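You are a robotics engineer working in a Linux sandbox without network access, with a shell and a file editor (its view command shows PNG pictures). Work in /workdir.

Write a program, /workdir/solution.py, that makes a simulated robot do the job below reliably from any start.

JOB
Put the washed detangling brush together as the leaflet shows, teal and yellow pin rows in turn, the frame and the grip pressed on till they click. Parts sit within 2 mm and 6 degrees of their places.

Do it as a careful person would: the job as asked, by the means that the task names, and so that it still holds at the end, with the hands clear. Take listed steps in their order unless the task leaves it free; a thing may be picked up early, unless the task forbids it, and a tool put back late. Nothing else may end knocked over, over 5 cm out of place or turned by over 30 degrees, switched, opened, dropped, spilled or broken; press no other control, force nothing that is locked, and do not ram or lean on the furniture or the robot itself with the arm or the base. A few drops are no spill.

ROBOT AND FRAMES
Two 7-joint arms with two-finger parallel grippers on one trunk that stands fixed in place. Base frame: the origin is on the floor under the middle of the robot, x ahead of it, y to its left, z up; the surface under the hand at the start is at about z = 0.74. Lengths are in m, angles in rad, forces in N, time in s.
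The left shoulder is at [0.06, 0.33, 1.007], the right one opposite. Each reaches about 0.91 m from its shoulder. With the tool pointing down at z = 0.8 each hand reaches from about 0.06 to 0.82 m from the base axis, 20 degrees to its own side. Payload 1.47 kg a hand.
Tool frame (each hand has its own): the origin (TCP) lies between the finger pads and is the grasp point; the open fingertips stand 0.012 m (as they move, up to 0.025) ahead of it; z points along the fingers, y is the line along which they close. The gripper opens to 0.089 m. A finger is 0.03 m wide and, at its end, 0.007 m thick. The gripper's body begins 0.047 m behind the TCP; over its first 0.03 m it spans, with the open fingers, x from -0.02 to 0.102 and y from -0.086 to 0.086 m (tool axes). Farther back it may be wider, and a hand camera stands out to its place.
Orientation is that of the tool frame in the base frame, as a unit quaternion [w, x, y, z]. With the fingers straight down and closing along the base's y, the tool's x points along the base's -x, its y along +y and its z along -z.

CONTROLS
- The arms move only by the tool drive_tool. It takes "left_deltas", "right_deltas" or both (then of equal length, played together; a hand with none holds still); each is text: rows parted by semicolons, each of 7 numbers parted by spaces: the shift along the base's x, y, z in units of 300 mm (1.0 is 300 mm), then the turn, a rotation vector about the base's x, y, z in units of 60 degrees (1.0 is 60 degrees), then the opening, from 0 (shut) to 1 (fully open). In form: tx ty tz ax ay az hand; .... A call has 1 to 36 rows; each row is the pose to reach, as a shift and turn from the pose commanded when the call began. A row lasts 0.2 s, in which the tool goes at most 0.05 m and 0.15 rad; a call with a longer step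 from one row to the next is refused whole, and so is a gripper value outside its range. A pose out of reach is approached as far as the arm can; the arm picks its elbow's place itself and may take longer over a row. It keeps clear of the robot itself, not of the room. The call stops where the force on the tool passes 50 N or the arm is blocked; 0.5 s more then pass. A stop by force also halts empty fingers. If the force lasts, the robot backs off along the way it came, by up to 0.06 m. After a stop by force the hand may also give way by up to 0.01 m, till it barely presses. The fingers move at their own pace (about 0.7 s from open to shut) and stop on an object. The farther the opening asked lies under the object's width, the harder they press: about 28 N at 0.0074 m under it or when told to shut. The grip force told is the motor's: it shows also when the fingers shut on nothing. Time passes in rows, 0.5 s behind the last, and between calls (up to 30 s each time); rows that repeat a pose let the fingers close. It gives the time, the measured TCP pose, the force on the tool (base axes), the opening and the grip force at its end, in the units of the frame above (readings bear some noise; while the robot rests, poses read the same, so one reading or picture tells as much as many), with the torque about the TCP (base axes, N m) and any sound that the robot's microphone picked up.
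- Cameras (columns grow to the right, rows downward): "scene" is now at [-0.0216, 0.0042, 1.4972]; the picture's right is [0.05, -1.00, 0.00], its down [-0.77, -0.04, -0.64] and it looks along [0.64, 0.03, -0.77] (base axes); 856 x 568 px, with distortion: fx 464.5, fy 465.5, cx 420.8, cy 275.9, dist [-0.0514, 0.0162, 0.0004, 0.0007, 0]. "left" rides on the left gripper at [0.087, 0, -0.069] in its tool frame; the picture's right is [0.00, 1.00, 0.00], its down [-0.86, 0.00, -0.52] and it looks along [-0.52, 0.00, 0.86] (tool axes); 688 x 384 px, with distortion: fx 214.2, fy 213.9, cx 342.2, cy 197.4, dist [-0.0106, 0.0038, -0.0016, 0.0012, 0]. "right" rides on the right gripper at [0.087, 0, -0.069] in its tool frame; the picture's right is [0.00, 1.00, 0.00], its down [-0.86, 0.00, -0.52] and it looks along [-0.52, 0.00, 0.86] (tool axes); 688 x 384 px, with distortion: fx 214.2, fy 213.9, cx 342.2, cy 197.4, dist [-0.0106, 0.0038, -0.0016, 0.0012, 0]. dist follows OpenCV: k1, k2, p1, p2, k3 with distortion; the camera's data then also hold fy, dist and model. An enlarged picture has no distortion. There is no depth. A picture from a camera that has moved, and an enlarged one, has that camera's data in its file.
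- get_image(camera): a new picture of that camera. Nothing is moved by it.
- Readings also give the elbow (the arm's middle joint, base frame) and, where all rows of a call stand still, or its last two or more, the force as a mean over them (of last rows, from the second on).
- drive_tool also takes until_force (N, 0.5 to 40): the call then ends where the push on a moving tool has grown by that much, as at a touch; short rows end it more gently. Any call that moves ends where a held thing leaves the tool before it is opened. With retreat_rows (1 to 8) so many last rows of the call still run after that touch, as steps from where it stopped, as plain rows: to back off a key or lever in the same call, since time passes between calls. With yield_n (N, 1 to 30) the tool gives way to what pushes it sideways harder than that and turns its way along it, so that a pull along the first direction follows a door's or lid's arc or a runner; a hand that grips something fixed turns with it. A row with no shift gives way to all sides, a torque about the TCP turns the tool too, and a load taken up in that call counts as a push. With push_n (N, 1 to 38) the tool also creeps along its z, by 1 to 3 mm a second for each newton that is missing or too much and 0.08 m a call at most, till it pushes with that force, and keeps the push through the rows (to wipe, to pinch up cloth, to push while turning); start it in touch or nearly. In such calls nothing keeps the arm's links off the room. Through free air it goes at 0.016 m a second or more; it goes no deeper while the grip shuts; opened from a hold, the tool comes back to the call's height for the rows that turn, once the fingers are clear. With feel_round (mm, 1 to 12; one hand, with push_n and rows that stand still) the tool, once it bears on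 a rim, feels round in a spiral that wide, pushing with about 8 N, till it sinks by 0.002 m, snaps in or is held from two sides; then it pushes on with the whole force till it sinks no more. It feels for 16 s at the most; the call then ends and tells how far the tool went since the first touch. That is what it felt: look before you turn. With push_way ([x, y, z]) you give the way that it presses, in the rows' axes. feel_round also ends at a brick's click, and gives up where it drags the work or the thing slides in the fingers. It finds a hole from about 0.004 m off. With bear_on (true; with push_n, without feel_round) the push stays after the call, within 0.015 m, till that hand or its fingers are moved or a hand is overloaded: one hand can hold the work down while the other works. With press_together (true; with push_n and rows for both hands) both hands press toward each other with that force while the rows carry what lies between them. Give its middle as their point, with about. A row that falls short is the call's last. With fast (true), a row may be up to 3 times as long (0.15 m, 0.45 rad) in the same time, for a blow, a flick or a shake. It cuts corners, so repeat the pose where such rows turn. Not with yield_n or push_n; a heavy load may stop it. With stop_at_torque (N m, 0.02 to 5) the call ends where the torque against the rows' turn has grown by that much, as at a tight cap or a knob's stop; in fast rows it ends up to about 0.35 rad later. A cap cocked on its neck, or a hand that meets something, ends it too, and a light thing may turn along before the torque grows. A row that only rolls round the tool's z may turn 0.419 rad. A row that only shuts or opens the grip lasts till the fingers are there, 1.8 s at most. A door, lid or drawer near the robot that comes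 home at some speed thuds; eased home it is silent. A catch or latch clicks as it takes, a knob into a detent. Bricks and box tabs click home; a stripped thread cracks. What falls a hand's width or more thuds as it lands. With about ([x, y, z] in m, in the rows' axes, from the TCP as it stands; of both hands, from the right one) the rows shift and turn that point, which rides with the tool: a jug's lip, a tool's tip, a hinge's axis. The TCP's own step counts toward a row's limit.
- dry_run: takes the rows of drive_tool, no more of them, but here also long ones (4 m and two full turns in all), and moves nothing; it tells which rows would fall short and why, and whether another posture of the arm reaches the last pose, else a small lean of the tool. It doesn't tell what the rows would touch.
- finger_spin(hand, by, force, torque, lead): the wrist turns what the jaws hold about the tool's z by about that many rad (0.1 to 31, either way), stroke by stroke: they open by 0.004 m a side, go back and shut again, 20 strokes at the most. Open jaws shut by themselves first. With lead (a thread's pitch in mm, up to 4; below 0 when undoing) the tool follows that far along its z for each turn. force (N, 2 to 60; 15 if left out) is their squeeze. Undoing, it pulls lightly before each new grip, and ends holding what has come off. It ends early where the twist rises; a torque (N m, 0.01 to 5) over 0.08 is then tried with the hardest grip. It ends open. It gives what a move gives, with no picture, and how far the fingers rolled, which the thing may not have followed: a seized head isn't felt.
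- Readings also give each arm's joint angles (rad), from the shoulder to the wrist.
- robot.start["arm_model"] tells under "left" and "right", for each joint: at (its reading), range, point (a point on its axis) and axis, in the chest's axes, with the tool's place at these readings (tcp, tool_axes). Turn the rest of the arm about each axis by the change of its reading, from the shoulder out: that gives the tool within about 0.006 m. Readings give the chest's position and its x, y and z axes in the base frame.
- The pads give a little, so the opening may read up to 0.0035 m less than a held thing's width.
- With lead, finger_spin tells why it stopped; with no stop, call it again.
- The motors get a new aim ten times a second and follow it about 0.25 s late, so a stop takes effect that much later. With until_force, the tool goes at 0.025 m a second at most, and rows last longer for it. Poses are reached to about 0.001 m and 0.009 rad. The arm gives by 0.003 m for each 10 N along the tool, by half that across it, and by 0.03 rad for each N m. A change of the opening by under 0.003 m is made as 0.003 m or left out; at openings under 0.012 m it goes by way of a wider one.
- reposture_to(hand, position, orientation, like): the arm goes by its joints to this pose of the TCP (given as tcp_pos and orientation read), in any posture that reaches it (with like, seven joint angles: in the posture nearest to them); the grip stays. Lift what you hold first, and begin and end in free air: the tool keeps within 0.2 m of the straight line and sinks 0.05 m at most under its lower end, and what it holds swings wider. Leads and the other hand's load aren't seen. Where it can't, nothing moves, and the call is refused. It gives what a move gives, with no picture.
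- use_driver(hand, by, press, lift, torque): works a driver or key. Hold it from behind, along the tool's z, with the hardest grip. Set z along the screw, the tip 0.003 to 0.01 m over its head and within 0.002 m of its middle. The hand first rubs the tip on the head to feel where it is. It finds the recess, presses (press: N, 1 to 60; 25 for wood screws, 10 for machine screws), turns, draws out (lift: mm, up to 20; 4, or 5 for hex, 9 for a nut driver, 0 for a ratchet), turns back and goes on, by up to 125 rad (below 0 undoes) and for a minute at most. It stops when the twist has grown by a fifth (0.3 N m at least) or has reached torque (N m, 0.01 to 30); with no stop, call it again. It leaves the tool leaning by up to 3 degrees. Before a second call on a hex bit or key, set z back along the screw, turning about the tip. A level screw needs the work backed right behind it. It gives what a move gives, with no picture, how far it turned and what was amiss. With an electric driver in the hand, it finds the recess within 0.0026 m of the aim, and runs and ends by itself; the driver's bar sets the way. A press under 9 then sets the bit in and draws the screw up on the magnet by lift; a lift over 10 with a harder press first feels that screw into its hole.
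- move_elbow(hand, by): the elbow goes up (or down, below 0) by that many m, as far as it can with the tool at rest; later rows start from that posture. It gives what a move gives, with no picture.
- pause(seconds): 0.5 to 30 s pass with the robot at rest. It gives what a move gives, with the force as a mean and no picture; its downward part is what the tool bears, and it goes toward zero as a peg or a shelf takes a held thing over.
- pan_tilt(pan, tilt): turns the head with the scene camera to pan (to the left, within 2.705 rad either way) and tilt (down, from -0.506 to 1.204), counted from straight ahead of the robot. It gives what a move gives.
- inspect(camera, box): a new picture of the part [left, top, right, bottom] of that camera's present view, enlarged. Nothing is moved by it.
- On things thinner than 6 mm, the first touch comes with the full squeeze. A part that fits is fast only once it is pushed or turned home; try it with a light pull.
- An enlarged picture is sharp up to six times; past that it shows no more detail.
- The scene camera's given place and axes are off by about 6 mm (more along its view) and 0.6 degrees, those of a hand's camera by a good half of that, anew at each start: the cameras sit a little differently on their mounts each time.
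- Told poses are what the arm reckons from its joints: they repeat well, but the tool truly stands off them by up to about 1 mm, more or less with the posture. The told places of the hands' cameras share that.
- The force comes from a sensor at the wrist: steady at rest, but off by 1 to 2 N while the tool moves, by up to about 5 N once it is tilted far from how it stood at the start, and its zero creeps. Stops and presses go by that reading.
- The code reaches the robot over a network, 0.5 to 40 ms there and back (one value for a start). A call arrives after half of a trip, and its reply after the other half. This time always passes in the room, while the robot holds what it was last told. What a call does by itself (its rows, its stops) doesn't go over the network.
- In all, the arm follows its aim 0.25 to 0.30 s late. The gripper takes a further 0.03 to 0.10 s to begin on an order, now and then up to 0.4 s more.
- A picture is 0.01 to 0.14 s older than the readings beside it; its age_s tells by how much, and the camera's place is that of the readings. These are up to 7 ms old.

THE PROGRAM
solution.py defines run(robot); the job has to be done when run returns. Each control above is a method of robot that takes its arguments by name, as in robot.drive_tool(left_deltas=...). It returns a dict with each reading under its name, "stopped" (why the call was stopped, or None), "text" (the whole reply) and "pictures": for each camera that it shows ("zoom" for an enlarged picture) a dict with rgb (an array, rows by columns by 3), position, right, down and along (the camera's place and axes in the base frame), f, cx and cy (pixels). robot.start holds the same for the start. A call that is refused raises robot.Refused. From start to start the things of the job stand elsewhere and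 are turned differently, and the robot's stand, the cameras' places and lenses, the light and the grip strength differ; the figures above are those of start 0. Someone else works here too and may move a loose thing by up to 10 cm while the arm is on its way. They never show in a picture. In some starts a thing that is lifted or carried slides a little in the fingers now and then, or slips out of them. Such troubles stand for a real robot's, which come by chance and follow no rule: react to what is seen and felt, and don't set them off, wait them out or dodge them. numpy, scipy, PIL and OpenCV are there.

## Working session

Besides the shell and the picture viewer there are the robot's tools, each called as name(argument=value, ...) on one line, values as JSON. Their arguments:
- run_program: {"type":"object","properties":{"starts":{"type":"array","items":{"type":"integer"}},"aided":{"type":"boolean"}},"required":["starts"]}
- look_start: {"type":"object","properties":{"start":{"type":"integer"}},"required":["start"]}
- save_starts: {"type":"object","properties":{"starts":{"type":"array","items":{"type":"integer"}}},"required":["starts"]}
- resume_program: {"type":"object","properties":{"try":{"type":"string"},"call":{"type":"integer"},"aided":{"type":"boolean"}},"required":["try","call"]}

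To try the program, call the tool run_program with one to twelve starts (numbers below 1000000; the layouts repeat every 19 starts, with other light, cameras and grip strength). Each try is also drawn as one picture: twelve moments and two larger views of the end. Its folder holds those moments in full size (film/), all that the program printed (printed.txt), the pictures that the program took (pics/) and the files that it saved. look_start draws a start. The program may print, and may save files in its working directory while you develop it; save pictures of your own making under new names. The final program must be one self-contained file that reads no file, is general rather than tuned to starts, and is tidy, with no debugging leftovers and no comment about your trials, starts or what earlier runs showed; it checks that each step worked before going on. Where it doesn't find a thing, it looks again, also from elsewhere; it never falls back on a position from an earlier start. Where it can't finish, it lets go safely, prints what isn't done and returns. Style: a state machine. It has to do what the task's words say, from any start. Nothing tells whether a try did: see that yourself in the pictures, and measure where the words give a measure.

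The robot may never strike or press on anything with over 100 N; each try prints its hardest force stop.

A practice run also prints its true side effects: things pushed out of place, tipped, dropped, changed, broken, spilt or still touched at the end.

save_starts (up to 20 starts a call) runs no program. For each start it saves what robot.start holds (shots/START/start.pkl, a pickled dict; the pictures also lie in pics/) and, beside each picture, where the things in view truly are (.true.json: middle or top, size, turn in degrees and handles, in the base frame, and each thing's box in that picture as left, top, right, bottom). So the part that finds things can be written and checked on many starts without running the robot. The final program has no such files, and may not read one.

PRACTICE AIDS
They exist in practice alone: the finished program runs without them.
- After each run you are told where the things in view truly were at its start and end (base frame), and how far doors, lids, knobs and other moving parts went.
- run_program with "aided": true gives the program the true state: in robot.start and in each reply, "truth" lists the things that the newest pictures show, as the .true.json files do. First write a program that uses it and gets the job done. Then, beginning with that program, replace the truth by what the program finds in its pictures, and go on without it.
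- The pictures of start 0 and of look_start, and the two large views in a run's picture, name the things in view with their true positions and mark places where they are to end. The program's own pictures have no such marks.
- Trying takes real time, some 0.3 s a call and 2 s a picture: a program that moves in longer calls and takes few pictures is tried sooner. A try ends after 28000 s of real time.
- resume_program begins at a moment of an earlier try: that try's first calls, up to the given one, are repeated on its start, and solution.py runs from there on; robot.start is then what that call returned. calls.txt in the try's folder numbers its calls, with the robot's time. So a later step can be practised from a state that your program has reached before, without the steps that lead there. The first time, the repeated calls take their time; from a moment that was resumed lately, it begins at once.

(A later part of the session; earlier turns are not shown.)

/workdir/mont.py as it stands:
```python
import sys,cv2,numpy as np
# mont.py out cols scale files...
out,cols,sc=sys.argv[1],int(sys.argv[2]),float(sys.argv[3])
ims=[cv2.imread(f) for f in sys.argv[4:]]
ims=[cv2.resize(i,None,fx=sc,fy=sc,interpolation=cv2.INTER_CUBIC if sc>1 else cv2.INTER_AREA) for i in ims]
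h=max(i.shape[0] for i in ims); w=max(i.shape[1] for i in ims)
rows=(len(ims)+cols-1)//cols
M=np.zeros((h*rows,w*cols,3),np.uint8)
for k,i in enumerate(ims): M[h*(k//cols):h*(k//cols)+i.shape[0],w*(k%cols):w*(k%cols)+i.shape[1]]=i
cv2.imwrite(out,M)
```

View /workdir/pics/a.png

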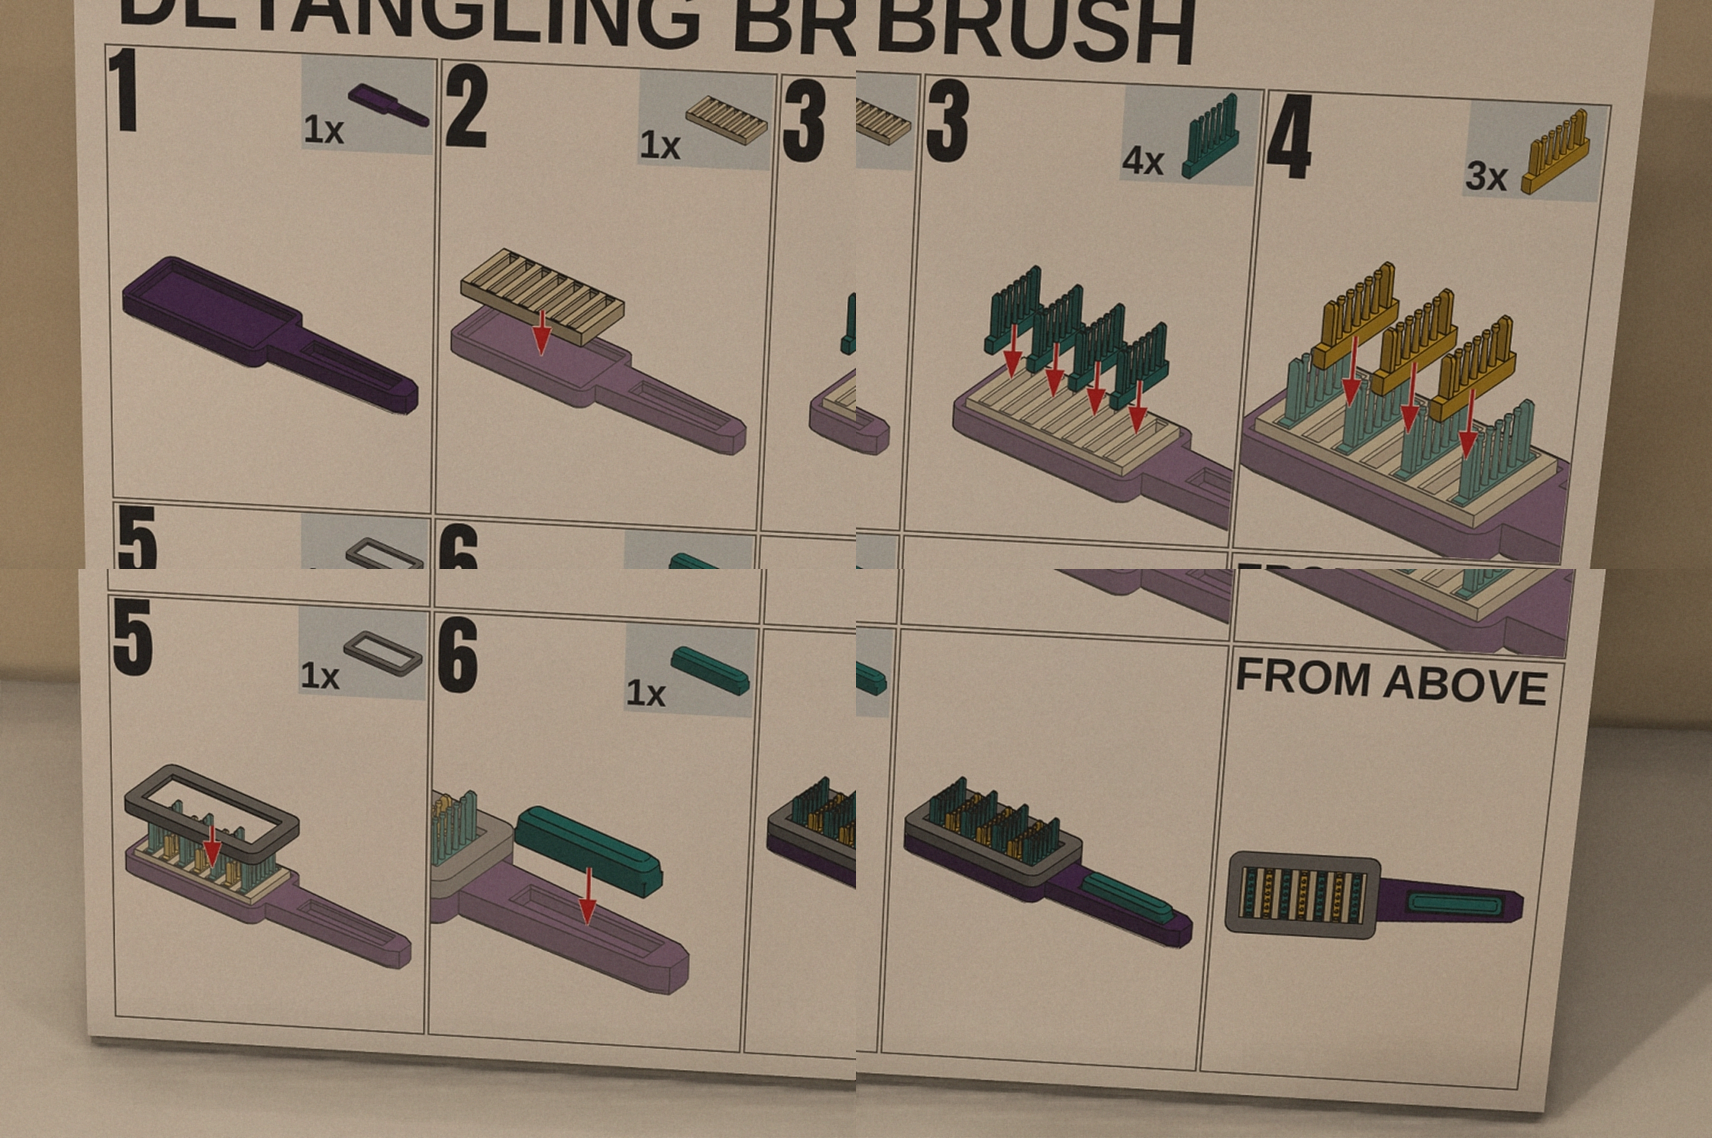

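View /workdir/pics/b.png

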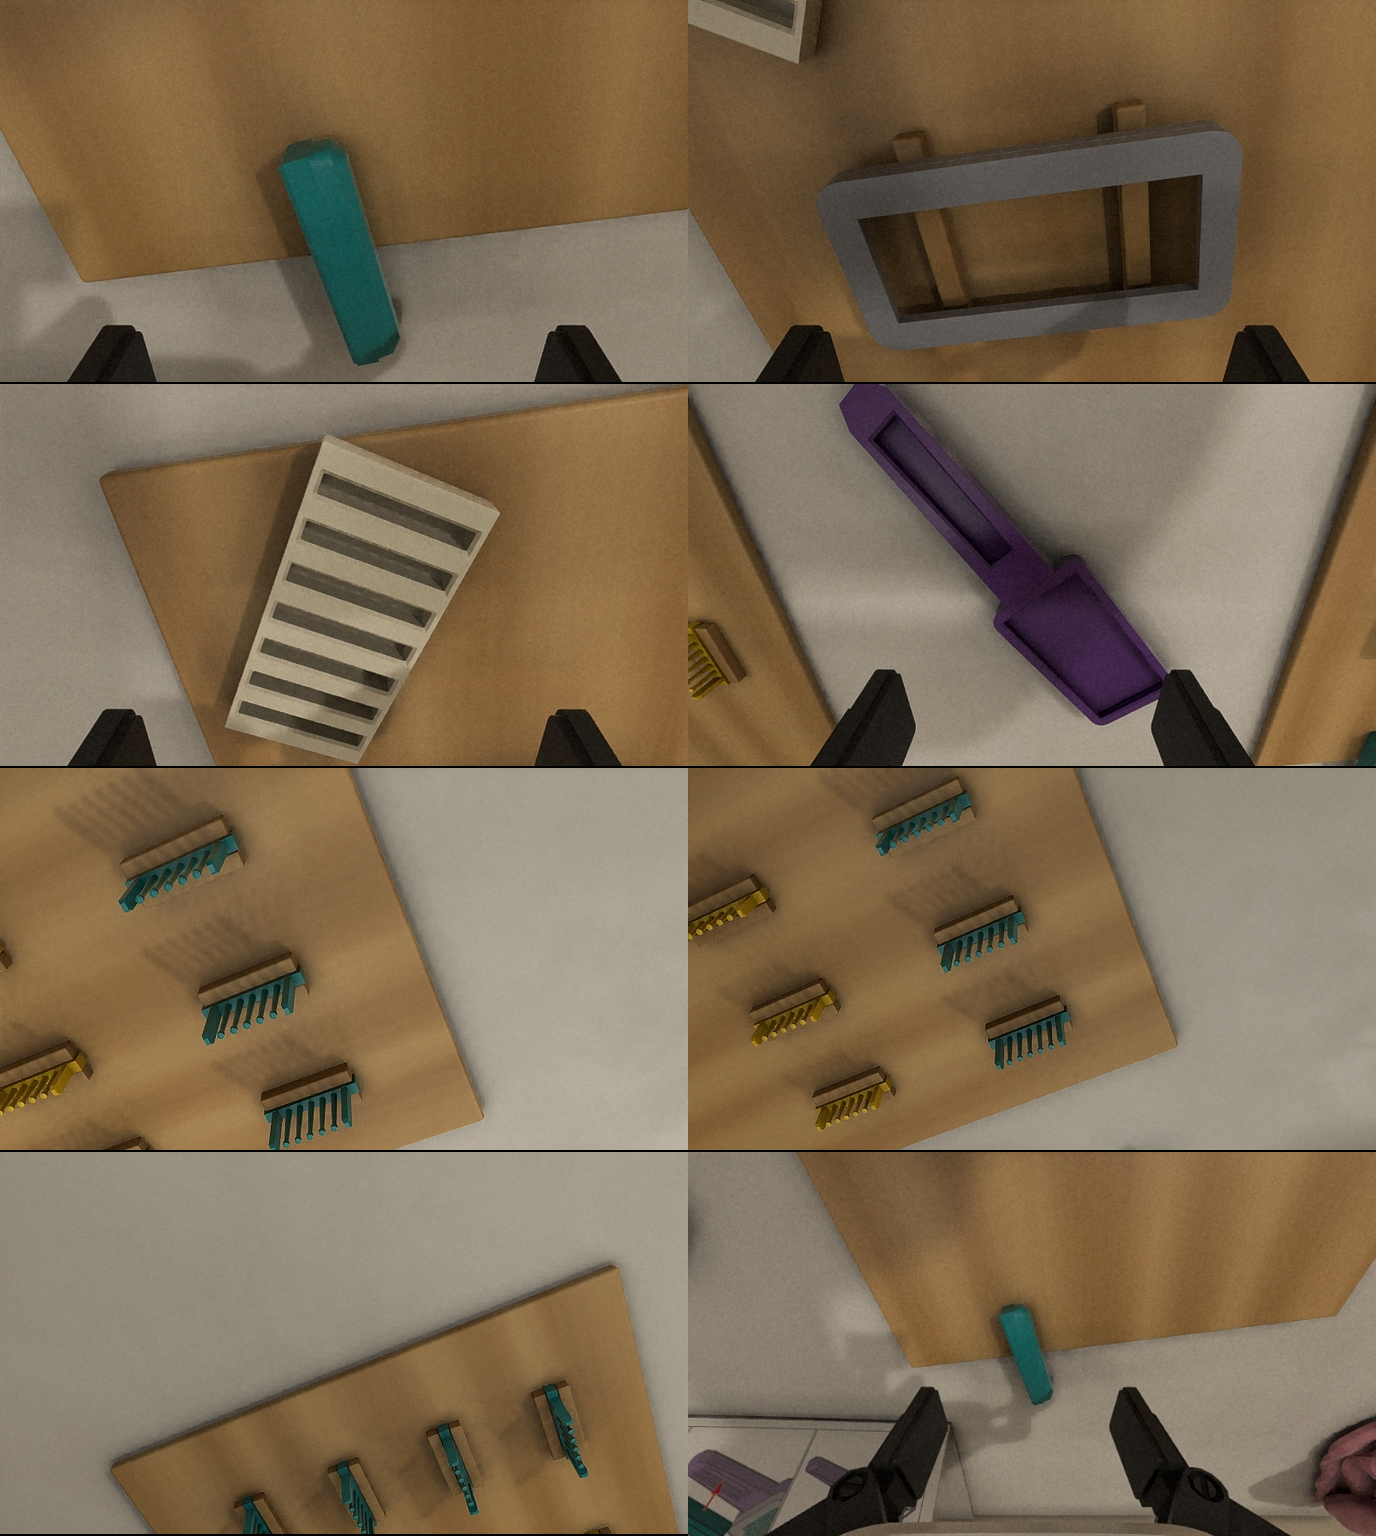

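```bash
cd /workdir; grep -n "STOP" runs/002_start0/printed.txt | cut -c1-400; sed -n 25,45p runs/002_start0/calls.txt; python3 -c "
import pickle
for n in ['long','short','long2']:
    p,_=pickle.load(open(f'runs/002_start0/{n}.pkl','rb')); print({k:v for k,v in p.items() if k!='rgb'})
"
```

```text
25 18.1 s inspect
26 19.1 s drive_tool
27 22.0 s drive_tool
28 24.5 s drive_tool
29 25.3 s drive_tool
30 25.3 s get_image
31 25.3 s inspect
32 26.3 s drive_tool
33 27.1 s drive_tool
34 27.8 s drive_tool
35 27.8 s get_image
36 27.9 s inspect
37 28.8 s drive_tool
38 31.8 s drive_tool
39 32.7 s drive_tool
40 32.7 s get_image
41 32.8 s inspect
42 33.7 s drive_tool
{'position': array([ 0.4489, -0.2886,  0.991 ]), 'right': array([-0.9109,  0.4128,  0.0016]), 'down': array([0.3539, 0.7789, 0.5178]), 'along': array([ 0.2124,  0.4722, -0.8556]), 'f': 214.2, 'cx': 342.2, 'cy': 197.4, 'fy': 213.9, 'dist': array([-0.0106,  0.0038, -0.0016,  0.0012,  0.    ]), 'model': 'radial', 'age_s': 0.046}
{'position': array([ 0.4633, -0.2893,  1.0481]), 'right': array([-0.9059,  0.4233,  0.0087]), 'down': array([0.3678, 0.7767, 0.5115]), 'along': array([ 0.2098,  0.4665, -0.8593]), 'f': 214.2, 'cx': 342.2, 'cy': 197.4, 'fy': 213.9, 'dist': array([-0.0106,  0.0038, -0.0016,  0.0012,  0.    ]), 'model': 'radial', 'age_s': 0.03}
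{'position': array([ 0.3207, -0.1727,  1.0482]), 'right': array([0.4206, 0.9072, 0.0085]), 'down': array([ 0.7785, -0.3657,  0.5101]), 'along': array([ 0.4659, -0.2079, -0.86  ]), 'f': 214.2, 'cx': 342.2, 'cy': 197.4, 'fy': 213.9, 'dist': array([-0.0106,  0.0038, -0.0016,  0.0012,  0.    ]), 'model': 'radial', 'age_s': 0.026}
```

```bash
cd /workdir; cat > base.py <<'E'
import numpy as np, cv2, pickle, os, time
from scipy.spatial.transform import Rotation as Rot

def q2R(q): return Rot.from_quat([q[1],q[2],q[3],q[0]]).as_matrix()
def R2q(R):
    x,y,z,w=Rot.from_matrix(R).as_quat(); return [w,x,y,z]
def Rz(a): return Rot.from_rotvec([0,0,a]).as_matrix()
def Ry(a): return Rot.from_rotvec([0,a,0]).as_matrix()
def Rx(a): return Rot.from_rotvec([a,0,0]).as_matrix()
DOWN=np.diag([-1.,1,-1])
def yaw_of(R): return np.arctan2(-R[0,1],R[1,1])
class Arm:
    def __init__(s,robot,side):
        s.r=robot; s.side=side; s.read(robot.start); s.o=s.gap/0.089; s.sg=1 if side=='left' else -1
        pic=robot.start['pictures'][side] if side in robot.start.get('pictures',{}) else robot.get_image(camera=side)['pictures'][side]
        s.K={k:v for k,v in pic.items() if k!='rgb'}
        s.cR=s.R.T@np.array([pic['right'],pic['down'],pic['along']]).T; s.cp=s.R.T@(pic['position']-s.p)
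    def read(s,d):
        s.d=d; s.p=np.array(d[s.side+'_tcp_pos']); s.R=q2R(d[s.side+'_orientation']); s.f=np.array(d[s.side+'_force']); s.gap=d[s.side+'_finger_gap']; s.q=np.array(d[s.side+'_joint angles'])
    def brief(s):
        d=s.d; k=s.side
        ex=[l for l in d['text'].split('\n') if not l.startswith(('left_','right_','chest','head','t:','left joints','right joints'))]
        print('t',d['t'],k,s.p,'yaw %.1f'%np.degrees(yaw_of(s.R)),'f',s.f,d[k+'_ft_torque'],'gap',s.gap,d[k+'_grasp_force'],'q',s.q,ex)
    def go(s,p=None,R=None,o=None,step=0.04,rstep=0.14,hold=0,**kw):
        p=s.p if p is None else np.array(p,float); R=s.R if R is None else R; o=s.o if o is None else o
        p0,R0=s.p,s.R
        az=lambda p:np.arctan2(p[1]-0.33*s.sg,p[0]-0.06)
        dy=(yaw_of(R)-yaw_of(R0)+np.pi)%(2*np.pi)-np.pi
        q7=s.q[6]+s.sg*(dy-(az(p)-az(p0)))
        if abs(q7)>3.2: dy-=s.sg*np.sign(q7)*2*np.pi
        rest=Rot.from_matrix((Rz(dy)@R0).T@R).as_rotvec()
        n=max(1,int(np.ceil(max(np.linalg.norm(p-p0)/step,(abs(dy)+np.linalg.norm(rest))/rstep))))
        way=[(p0+(p-p0)*k/n,Rz(dy*k/n)@R0@Rot.from_rotvec(rest*k/n).as_matrix()) for k in range(1,n+1)]
        way+=[way[-1]]*hold
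        while way:
            m=len(way) if len(way)<=36 and abs(dy)<2.9 else min(len(way),20)
            rows=[np.r_[(a-p0)/0.3,Rot.from_matrix(b@R0.T).as_rotvec()/np.radians(60),o] for a,b in way[:m]]
            d=s.r.drive_tool(**{s.side+'_deltas':';'.join(' '.join('%.6f'%v for v in r) for r in rows)},**kw)
            s.read(d); s.o=o
            if d['stopped']:
                print('STOP',d['stopped']); return d
            p0,R0=way[m-1]; way=way[m:]
        if np.linalg.norm(s.p-p)>0.003: print('SHORT',p,s.p); s.brief()
        return d
    def zoom(s,pts,name=None,margin=3):
        P=(np.array(pts,float)-(s.p+s.R@s.cp))@(s.R@s.cR)
        u=P[:,:2]/P[:,2:]*s.K['f']+[s.K['cx'],s.K['cy']]
        b=np.r_[np.maximum(u.min(0)-margin,0),np.minimum(u.max(0)+margin,[688,384])]
        d=s.r.inspect(camera=s.side,box=[int(round(v)) for v in b])
        if name: save(name,d['pictures']['zoom'],{k:v for k,v in d.items() if k!='pictures'})
        return d['pictures']['zoom']
    def aim(s,c,yaw,dist,pitch=0.,**kw):
        R=Rz(yaw)@DOWN@Ry(pitch)
        s.go(np.array(c)-R@s.cR[:,2]*dist-R@s.cp,R,**kw)
def save(name,pic,extra=None):
    pickle.dump((pic,extra),open(name+'.pkl','wb'))
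    cv2.imwrite(name+'.png',pic['rgb'][...,::-1])
def T(robot,name,d=None):
    return [t for t in (d or robot.start)['truth'] if t['name']==name]
def corners(t):
    s=np.array(t['size'])/2
    return np.array([[a,b,c] for a in (-1,1) for b in (-1,1) for c in (-1,1)])*s@Rz(np.radians(t['yaw'])).T+t['centre']
E
cat > ex1.py <<'E'
def run(robot):
    L=Arm(robot,'left'); Rr=Arm(robot,'right')
    Rr.go([0.3,-0.45,1.05])
    for name,key,dist,yaws in [('pad','slotted pad',0.15,[69,159,249,339]),('frame','grey frame',0.15,[98,188,278]),('grip','handle grip',0.15,[286,196,106,40]),('back','brush back',0.20,[39,129,219,309])]:
        t=T(robot,key)[0]
        for i,y in enumerate(yaws):
            if name=='grip' and y==196: continue
            L.aim(t['centre'],np.radians(y),dist); L.brief()
            L.zoom(corners(t),f'{name}{i}',6)
            if name=='back':
                for j,(a,b) in enumerate([(-0.112,0.005),(0,0.112)]):
                    P=np.array([[x,yy,0.007] for x in (a,b) for yy in (-0.03,0.03)])@Rz(np.radians(t['yaw'])).T+t['centre']
                    L.zoom(P,f'{name}{i}_{j}',6)
    L.go([0.4,0.4,1.0],Rz(0.5)@DOWN)
    for name,t,yaws in [('long',T(robot,'long pin row')[1],[-10,-45,-91,-181,-271]),('short',T(robot,'short pin row')[1],[-271,-181,-91,-45,-10])]:
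        for i,y in enumerate(yaws):
            Rr.aim(t['centre'],np.radians(y),0.145); Rr.brief()
            Rr.zoom(corners(t),f'{name}{i}',6)
    Rr.go([0.42,-0.05,0.95],Rz(-1.57)@DOWN,o=0.06)
    L.go([0.42,0.3,0.95],Rz(0.0)@DOWN,o=0.06)
    sc=robot.start['pictures']['scene']
    for nm,A in (('fr',Rr),('fl',L)):
        P=(A.p+[0,0,0.015]-sc['position'])@np.array([sc['right'],sc['down'],sc['along']]).T
        u=P[:2]/P[2]*sc['f']+[sc['cx'],sc['cy']]
        save(nm,robot.inspect(camera='scene',box=[int(u[0]-70),int(u[1]-47),int(u[0]+70),int(u[1]+47)])['pictures']['zoom'])
        A.brief()
    save('fown',robot.get_image(camera='left')['pictures']['left'])
E
cat base.py ex1.py > solution.py
```

```text
(no output)
```

run_program(starts=[0], aided=true)

```text
start 0: the program ran to its end; ended at 83 s after 66 calls; force stops 0; side effects: none; picture: runs/003_start0/film.png
truly, at the start (base frame, m): brush back middle [0.582, 0.053, 0.748], turned -141.0 degrees; slotted pad middle [0.479, 0.253, 0.753], turned 159.0 degrees; long pin row middle [0.524, -0.135, 0.763], turned -91.0 degrees; short pin row middle [0.624, -0.137, 0.76], turned -91.0 degrees; long pin row middle [0.523, -0.19, 0.763], turned -91.0 degrees; short pin row middle [0.623, -0.192, 0.76], turned -91.0 degrees; long pin row middle [0.522, -0.245, 0.763], turned -91.0 degrees; short pin row middle [0.621, -0.247, 0.76], turned -91.0 degrees; long pin row middle [0.52, -0.3, 0.763], turned -91.0 degrees; grey frame middle [0.585, 0.314, 0.759], turned -82.0 degrees; handle grip middle [0.729, 0.314, 0.755], turned -164.0 degrees; parts board middle [0.57, 0.342, 0.747], turned -82.0 degrees; parts board middle [0.612, -0.227, 0.747], turned -91.0 degrees
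truly, at the end (base frame, m): brush back middle [0.582, 0.053, 0.748], turned -141.0 degrees; slotted pad middle [0.479, 0.253, 0.753], turned 159.0 degrees; long pin row middle [0.524, -0.135, 0.763], turned -91.0 degrees; short pin row middle [0.624, -0.137, 0.76], turned -91.0 degrees; long pin row middle [0.523, -0.19, 0.763], turned -91.0 degrees; short pin row middle [0.623, -0.192, 0.76], turned -91.0 degrees; long pin row middle [0.522, -0.245, 0.763], turned -91.0 degrees; short pin row middle [0.621, -0.247, 0.76], turned -91.0 degrees; long pin row middle [0.52, -0.3, 0.763], turned -91.0 degrees; grey frame middle [0.585, 0.314, 0.759], turned -82.0 degrees; handle grip middle [0.729, 0.314, 0.755], turned -164.0 degrees; parts board middle [0.57, 0.342, 0.747], turned -82.0 degrees; parts board middle [0.612, -0.227, 0.747], turned -91.0 degrees
1.093 -2.349] []
t 38.8 left [0.5683 0.0421 0.849 ] yaw 39.3 f [-0.1  0.4  0.6] [-0.06, 0.0, 0.01] gap 0.0887 0.1 q [ 0.236  0.525  0.332  1.709 -0.204  0.939 -1.81 ] []
t 41.8 left [0.5929 0.0398 0.8491] yaw 129.1 f [ 0.3 -0.3  0.1] [0.06, 0.06, 0.0] gap 0.0887 0.1 q [ 0.45   0.578  0.059  1.59  -0.037  0.974 -0.368] []
t 44.9 left [0.5951 0.0634 0.8491] yaw -141.2 f [0.2 0.5 0.2] [-0.06, 0.03, 0.0] gap 0.0887 0.1 q [ 0.665  0.559 -0.248  1.639  0.164  0.96   1.035] []
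t 47.9 left [0.5722 0.0668 0.8494] yaw -50.9 f [ 0.9 -0.2  0.1] [0.04, 0.11, 0.0] gap 0.0887 0.0 q [ 0.942  0.548 -0.555  1.735  0.344  0.96   2.506] []
t 58.9 right [ 0.5349 -0.1918  0.8182] yaw -9.8 f [-0.1  0.1  0.3] [-0.01, -0.02, 0.01] gap 0.0887 0.1 q [ 2.3   -0.78  -1.881  2.059 -0.904  1.026 -2.077] []
t 60.5 right [ 0.5312 -0.1978  0.8181] yaw -45.4 f [ 0.  -0.1 -0.2] [0.02, 0.0, 0.0] gap 0.0887 0.0 q [ 2.307 -0.681 -1.936  2.103 -0.824  0.939 -1.508] []
t 62.2 right [ 0.5228 -0.2022  0.8185] yaw -90.6 f [-0.1  0.   0.5] [0.0, -0.01, 0.0] gap 0.0887 0.1 q [ 2.353 -0.546 -2.028  2.149 -0.665  0.85  -0.822] []
t 65.2 right [ 0.5121 -0.1898  0.8173] yaw 178.9 f [-0.2  0.   0. ] [-0.01, -0.03, 0.0] gap 0.0887 0.1 q [ 2.621 -0.354 -2.302  2.203 -0.4    0.738  0.611] []
t 68.2 right [ 0.5224 -0.1779  0.8187] yaw 89.1 f [ 0.1 -0.1  0.3] [0.0, 0.02, 0.0] gap 0.0887 0.0 q [ 2.705 -0.375 -2.363  2.154 -0.393  0.749  2.185] []
t 69.5 right [ 0.6241 -0.1816  0.8137] yaw 88.9 f [ 0.3 -0.1  0.5] [0.0, 0.03, 0.01] gap 0.0887 0.1 q [ 2.77  -0.716 -2.374  1.707 -0.586  0.963  2.211] []
t 72.5 right [ 0.6109 -0.1909  0.8156] yaw 179.1 f [0.1 0.  0.2] [0.0, 0.01, 0.0] gap 0.0887 0.1 q [ 2.543 -0.841 -2.087  1.758 -0.833  1.065  0.773] []
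t 75.5 right [ 0.6229 -0.2039  0.8152] yaw -91.0 f [0.3 0.  0.5] [0.0, 0.03, 0.0] gap 0.0887 0.1 q [ 2.45  -1.031 -1.906  1.695 -1.038  1.218 -0.74 ] []
t 77.4 right [ 0.6318 -0.2009  0.8145] yaw -45.0 f [ 0.  -0.3  0.1] [0.03, 0.0, -0.01] gap 0.0887 0.1 q [ 2.461 -1.121 -1.841  1.641 -1.126  1.299 -1.52 ] []
t 78.9 right [ 0.6342 -0.1931  0.8147] yaw -10.0 f [-0.4  0.   0.1] [0.0, -0.06, 0.0] gap 0.0887 0.0 q [ 2.473 -1.176 -1.796  1.614 -1.176  1.349 -2.11 ] []
t 81.5 right [ 0.4193 -0.0506  0.9499] yaw -90.2 f [ 0.  -0.6  0.1] [0.08, 0.02, 0.0] gap 0.0061 0.0 q [ 2.327 -0.665 -1.419  2.075 -0.696  1.274 -0.375] []
t 82.9 left [0.4197 0.2998 0.9495] yaw 0.5 f [ 0.6  0.7 -0.2] [-0.08, 0.08, 0.0] gap 0.0051 0.1 q [ 1.096 -0.572 -0.892  2.414 -0.482  1.164 -2.637] []
```

```bash
cd /workdir; R=runs/003_start0; grep -c SHORT $R/printed.txt; python3 mont.py pics/a.png 2 1 $R/long[0-3].png $R/short[2-3].png $R/grip[023].png $R/fown.png;  python3 mont.py pics/b.png 2 1 $R/pad[01].png $R/frame[01].png $R/back0_[01].png $R/back1_[01].png; python3 mont.py pics/c.png 2 0.8 $R/fr.png $R/fl.png
```

```text
0
```

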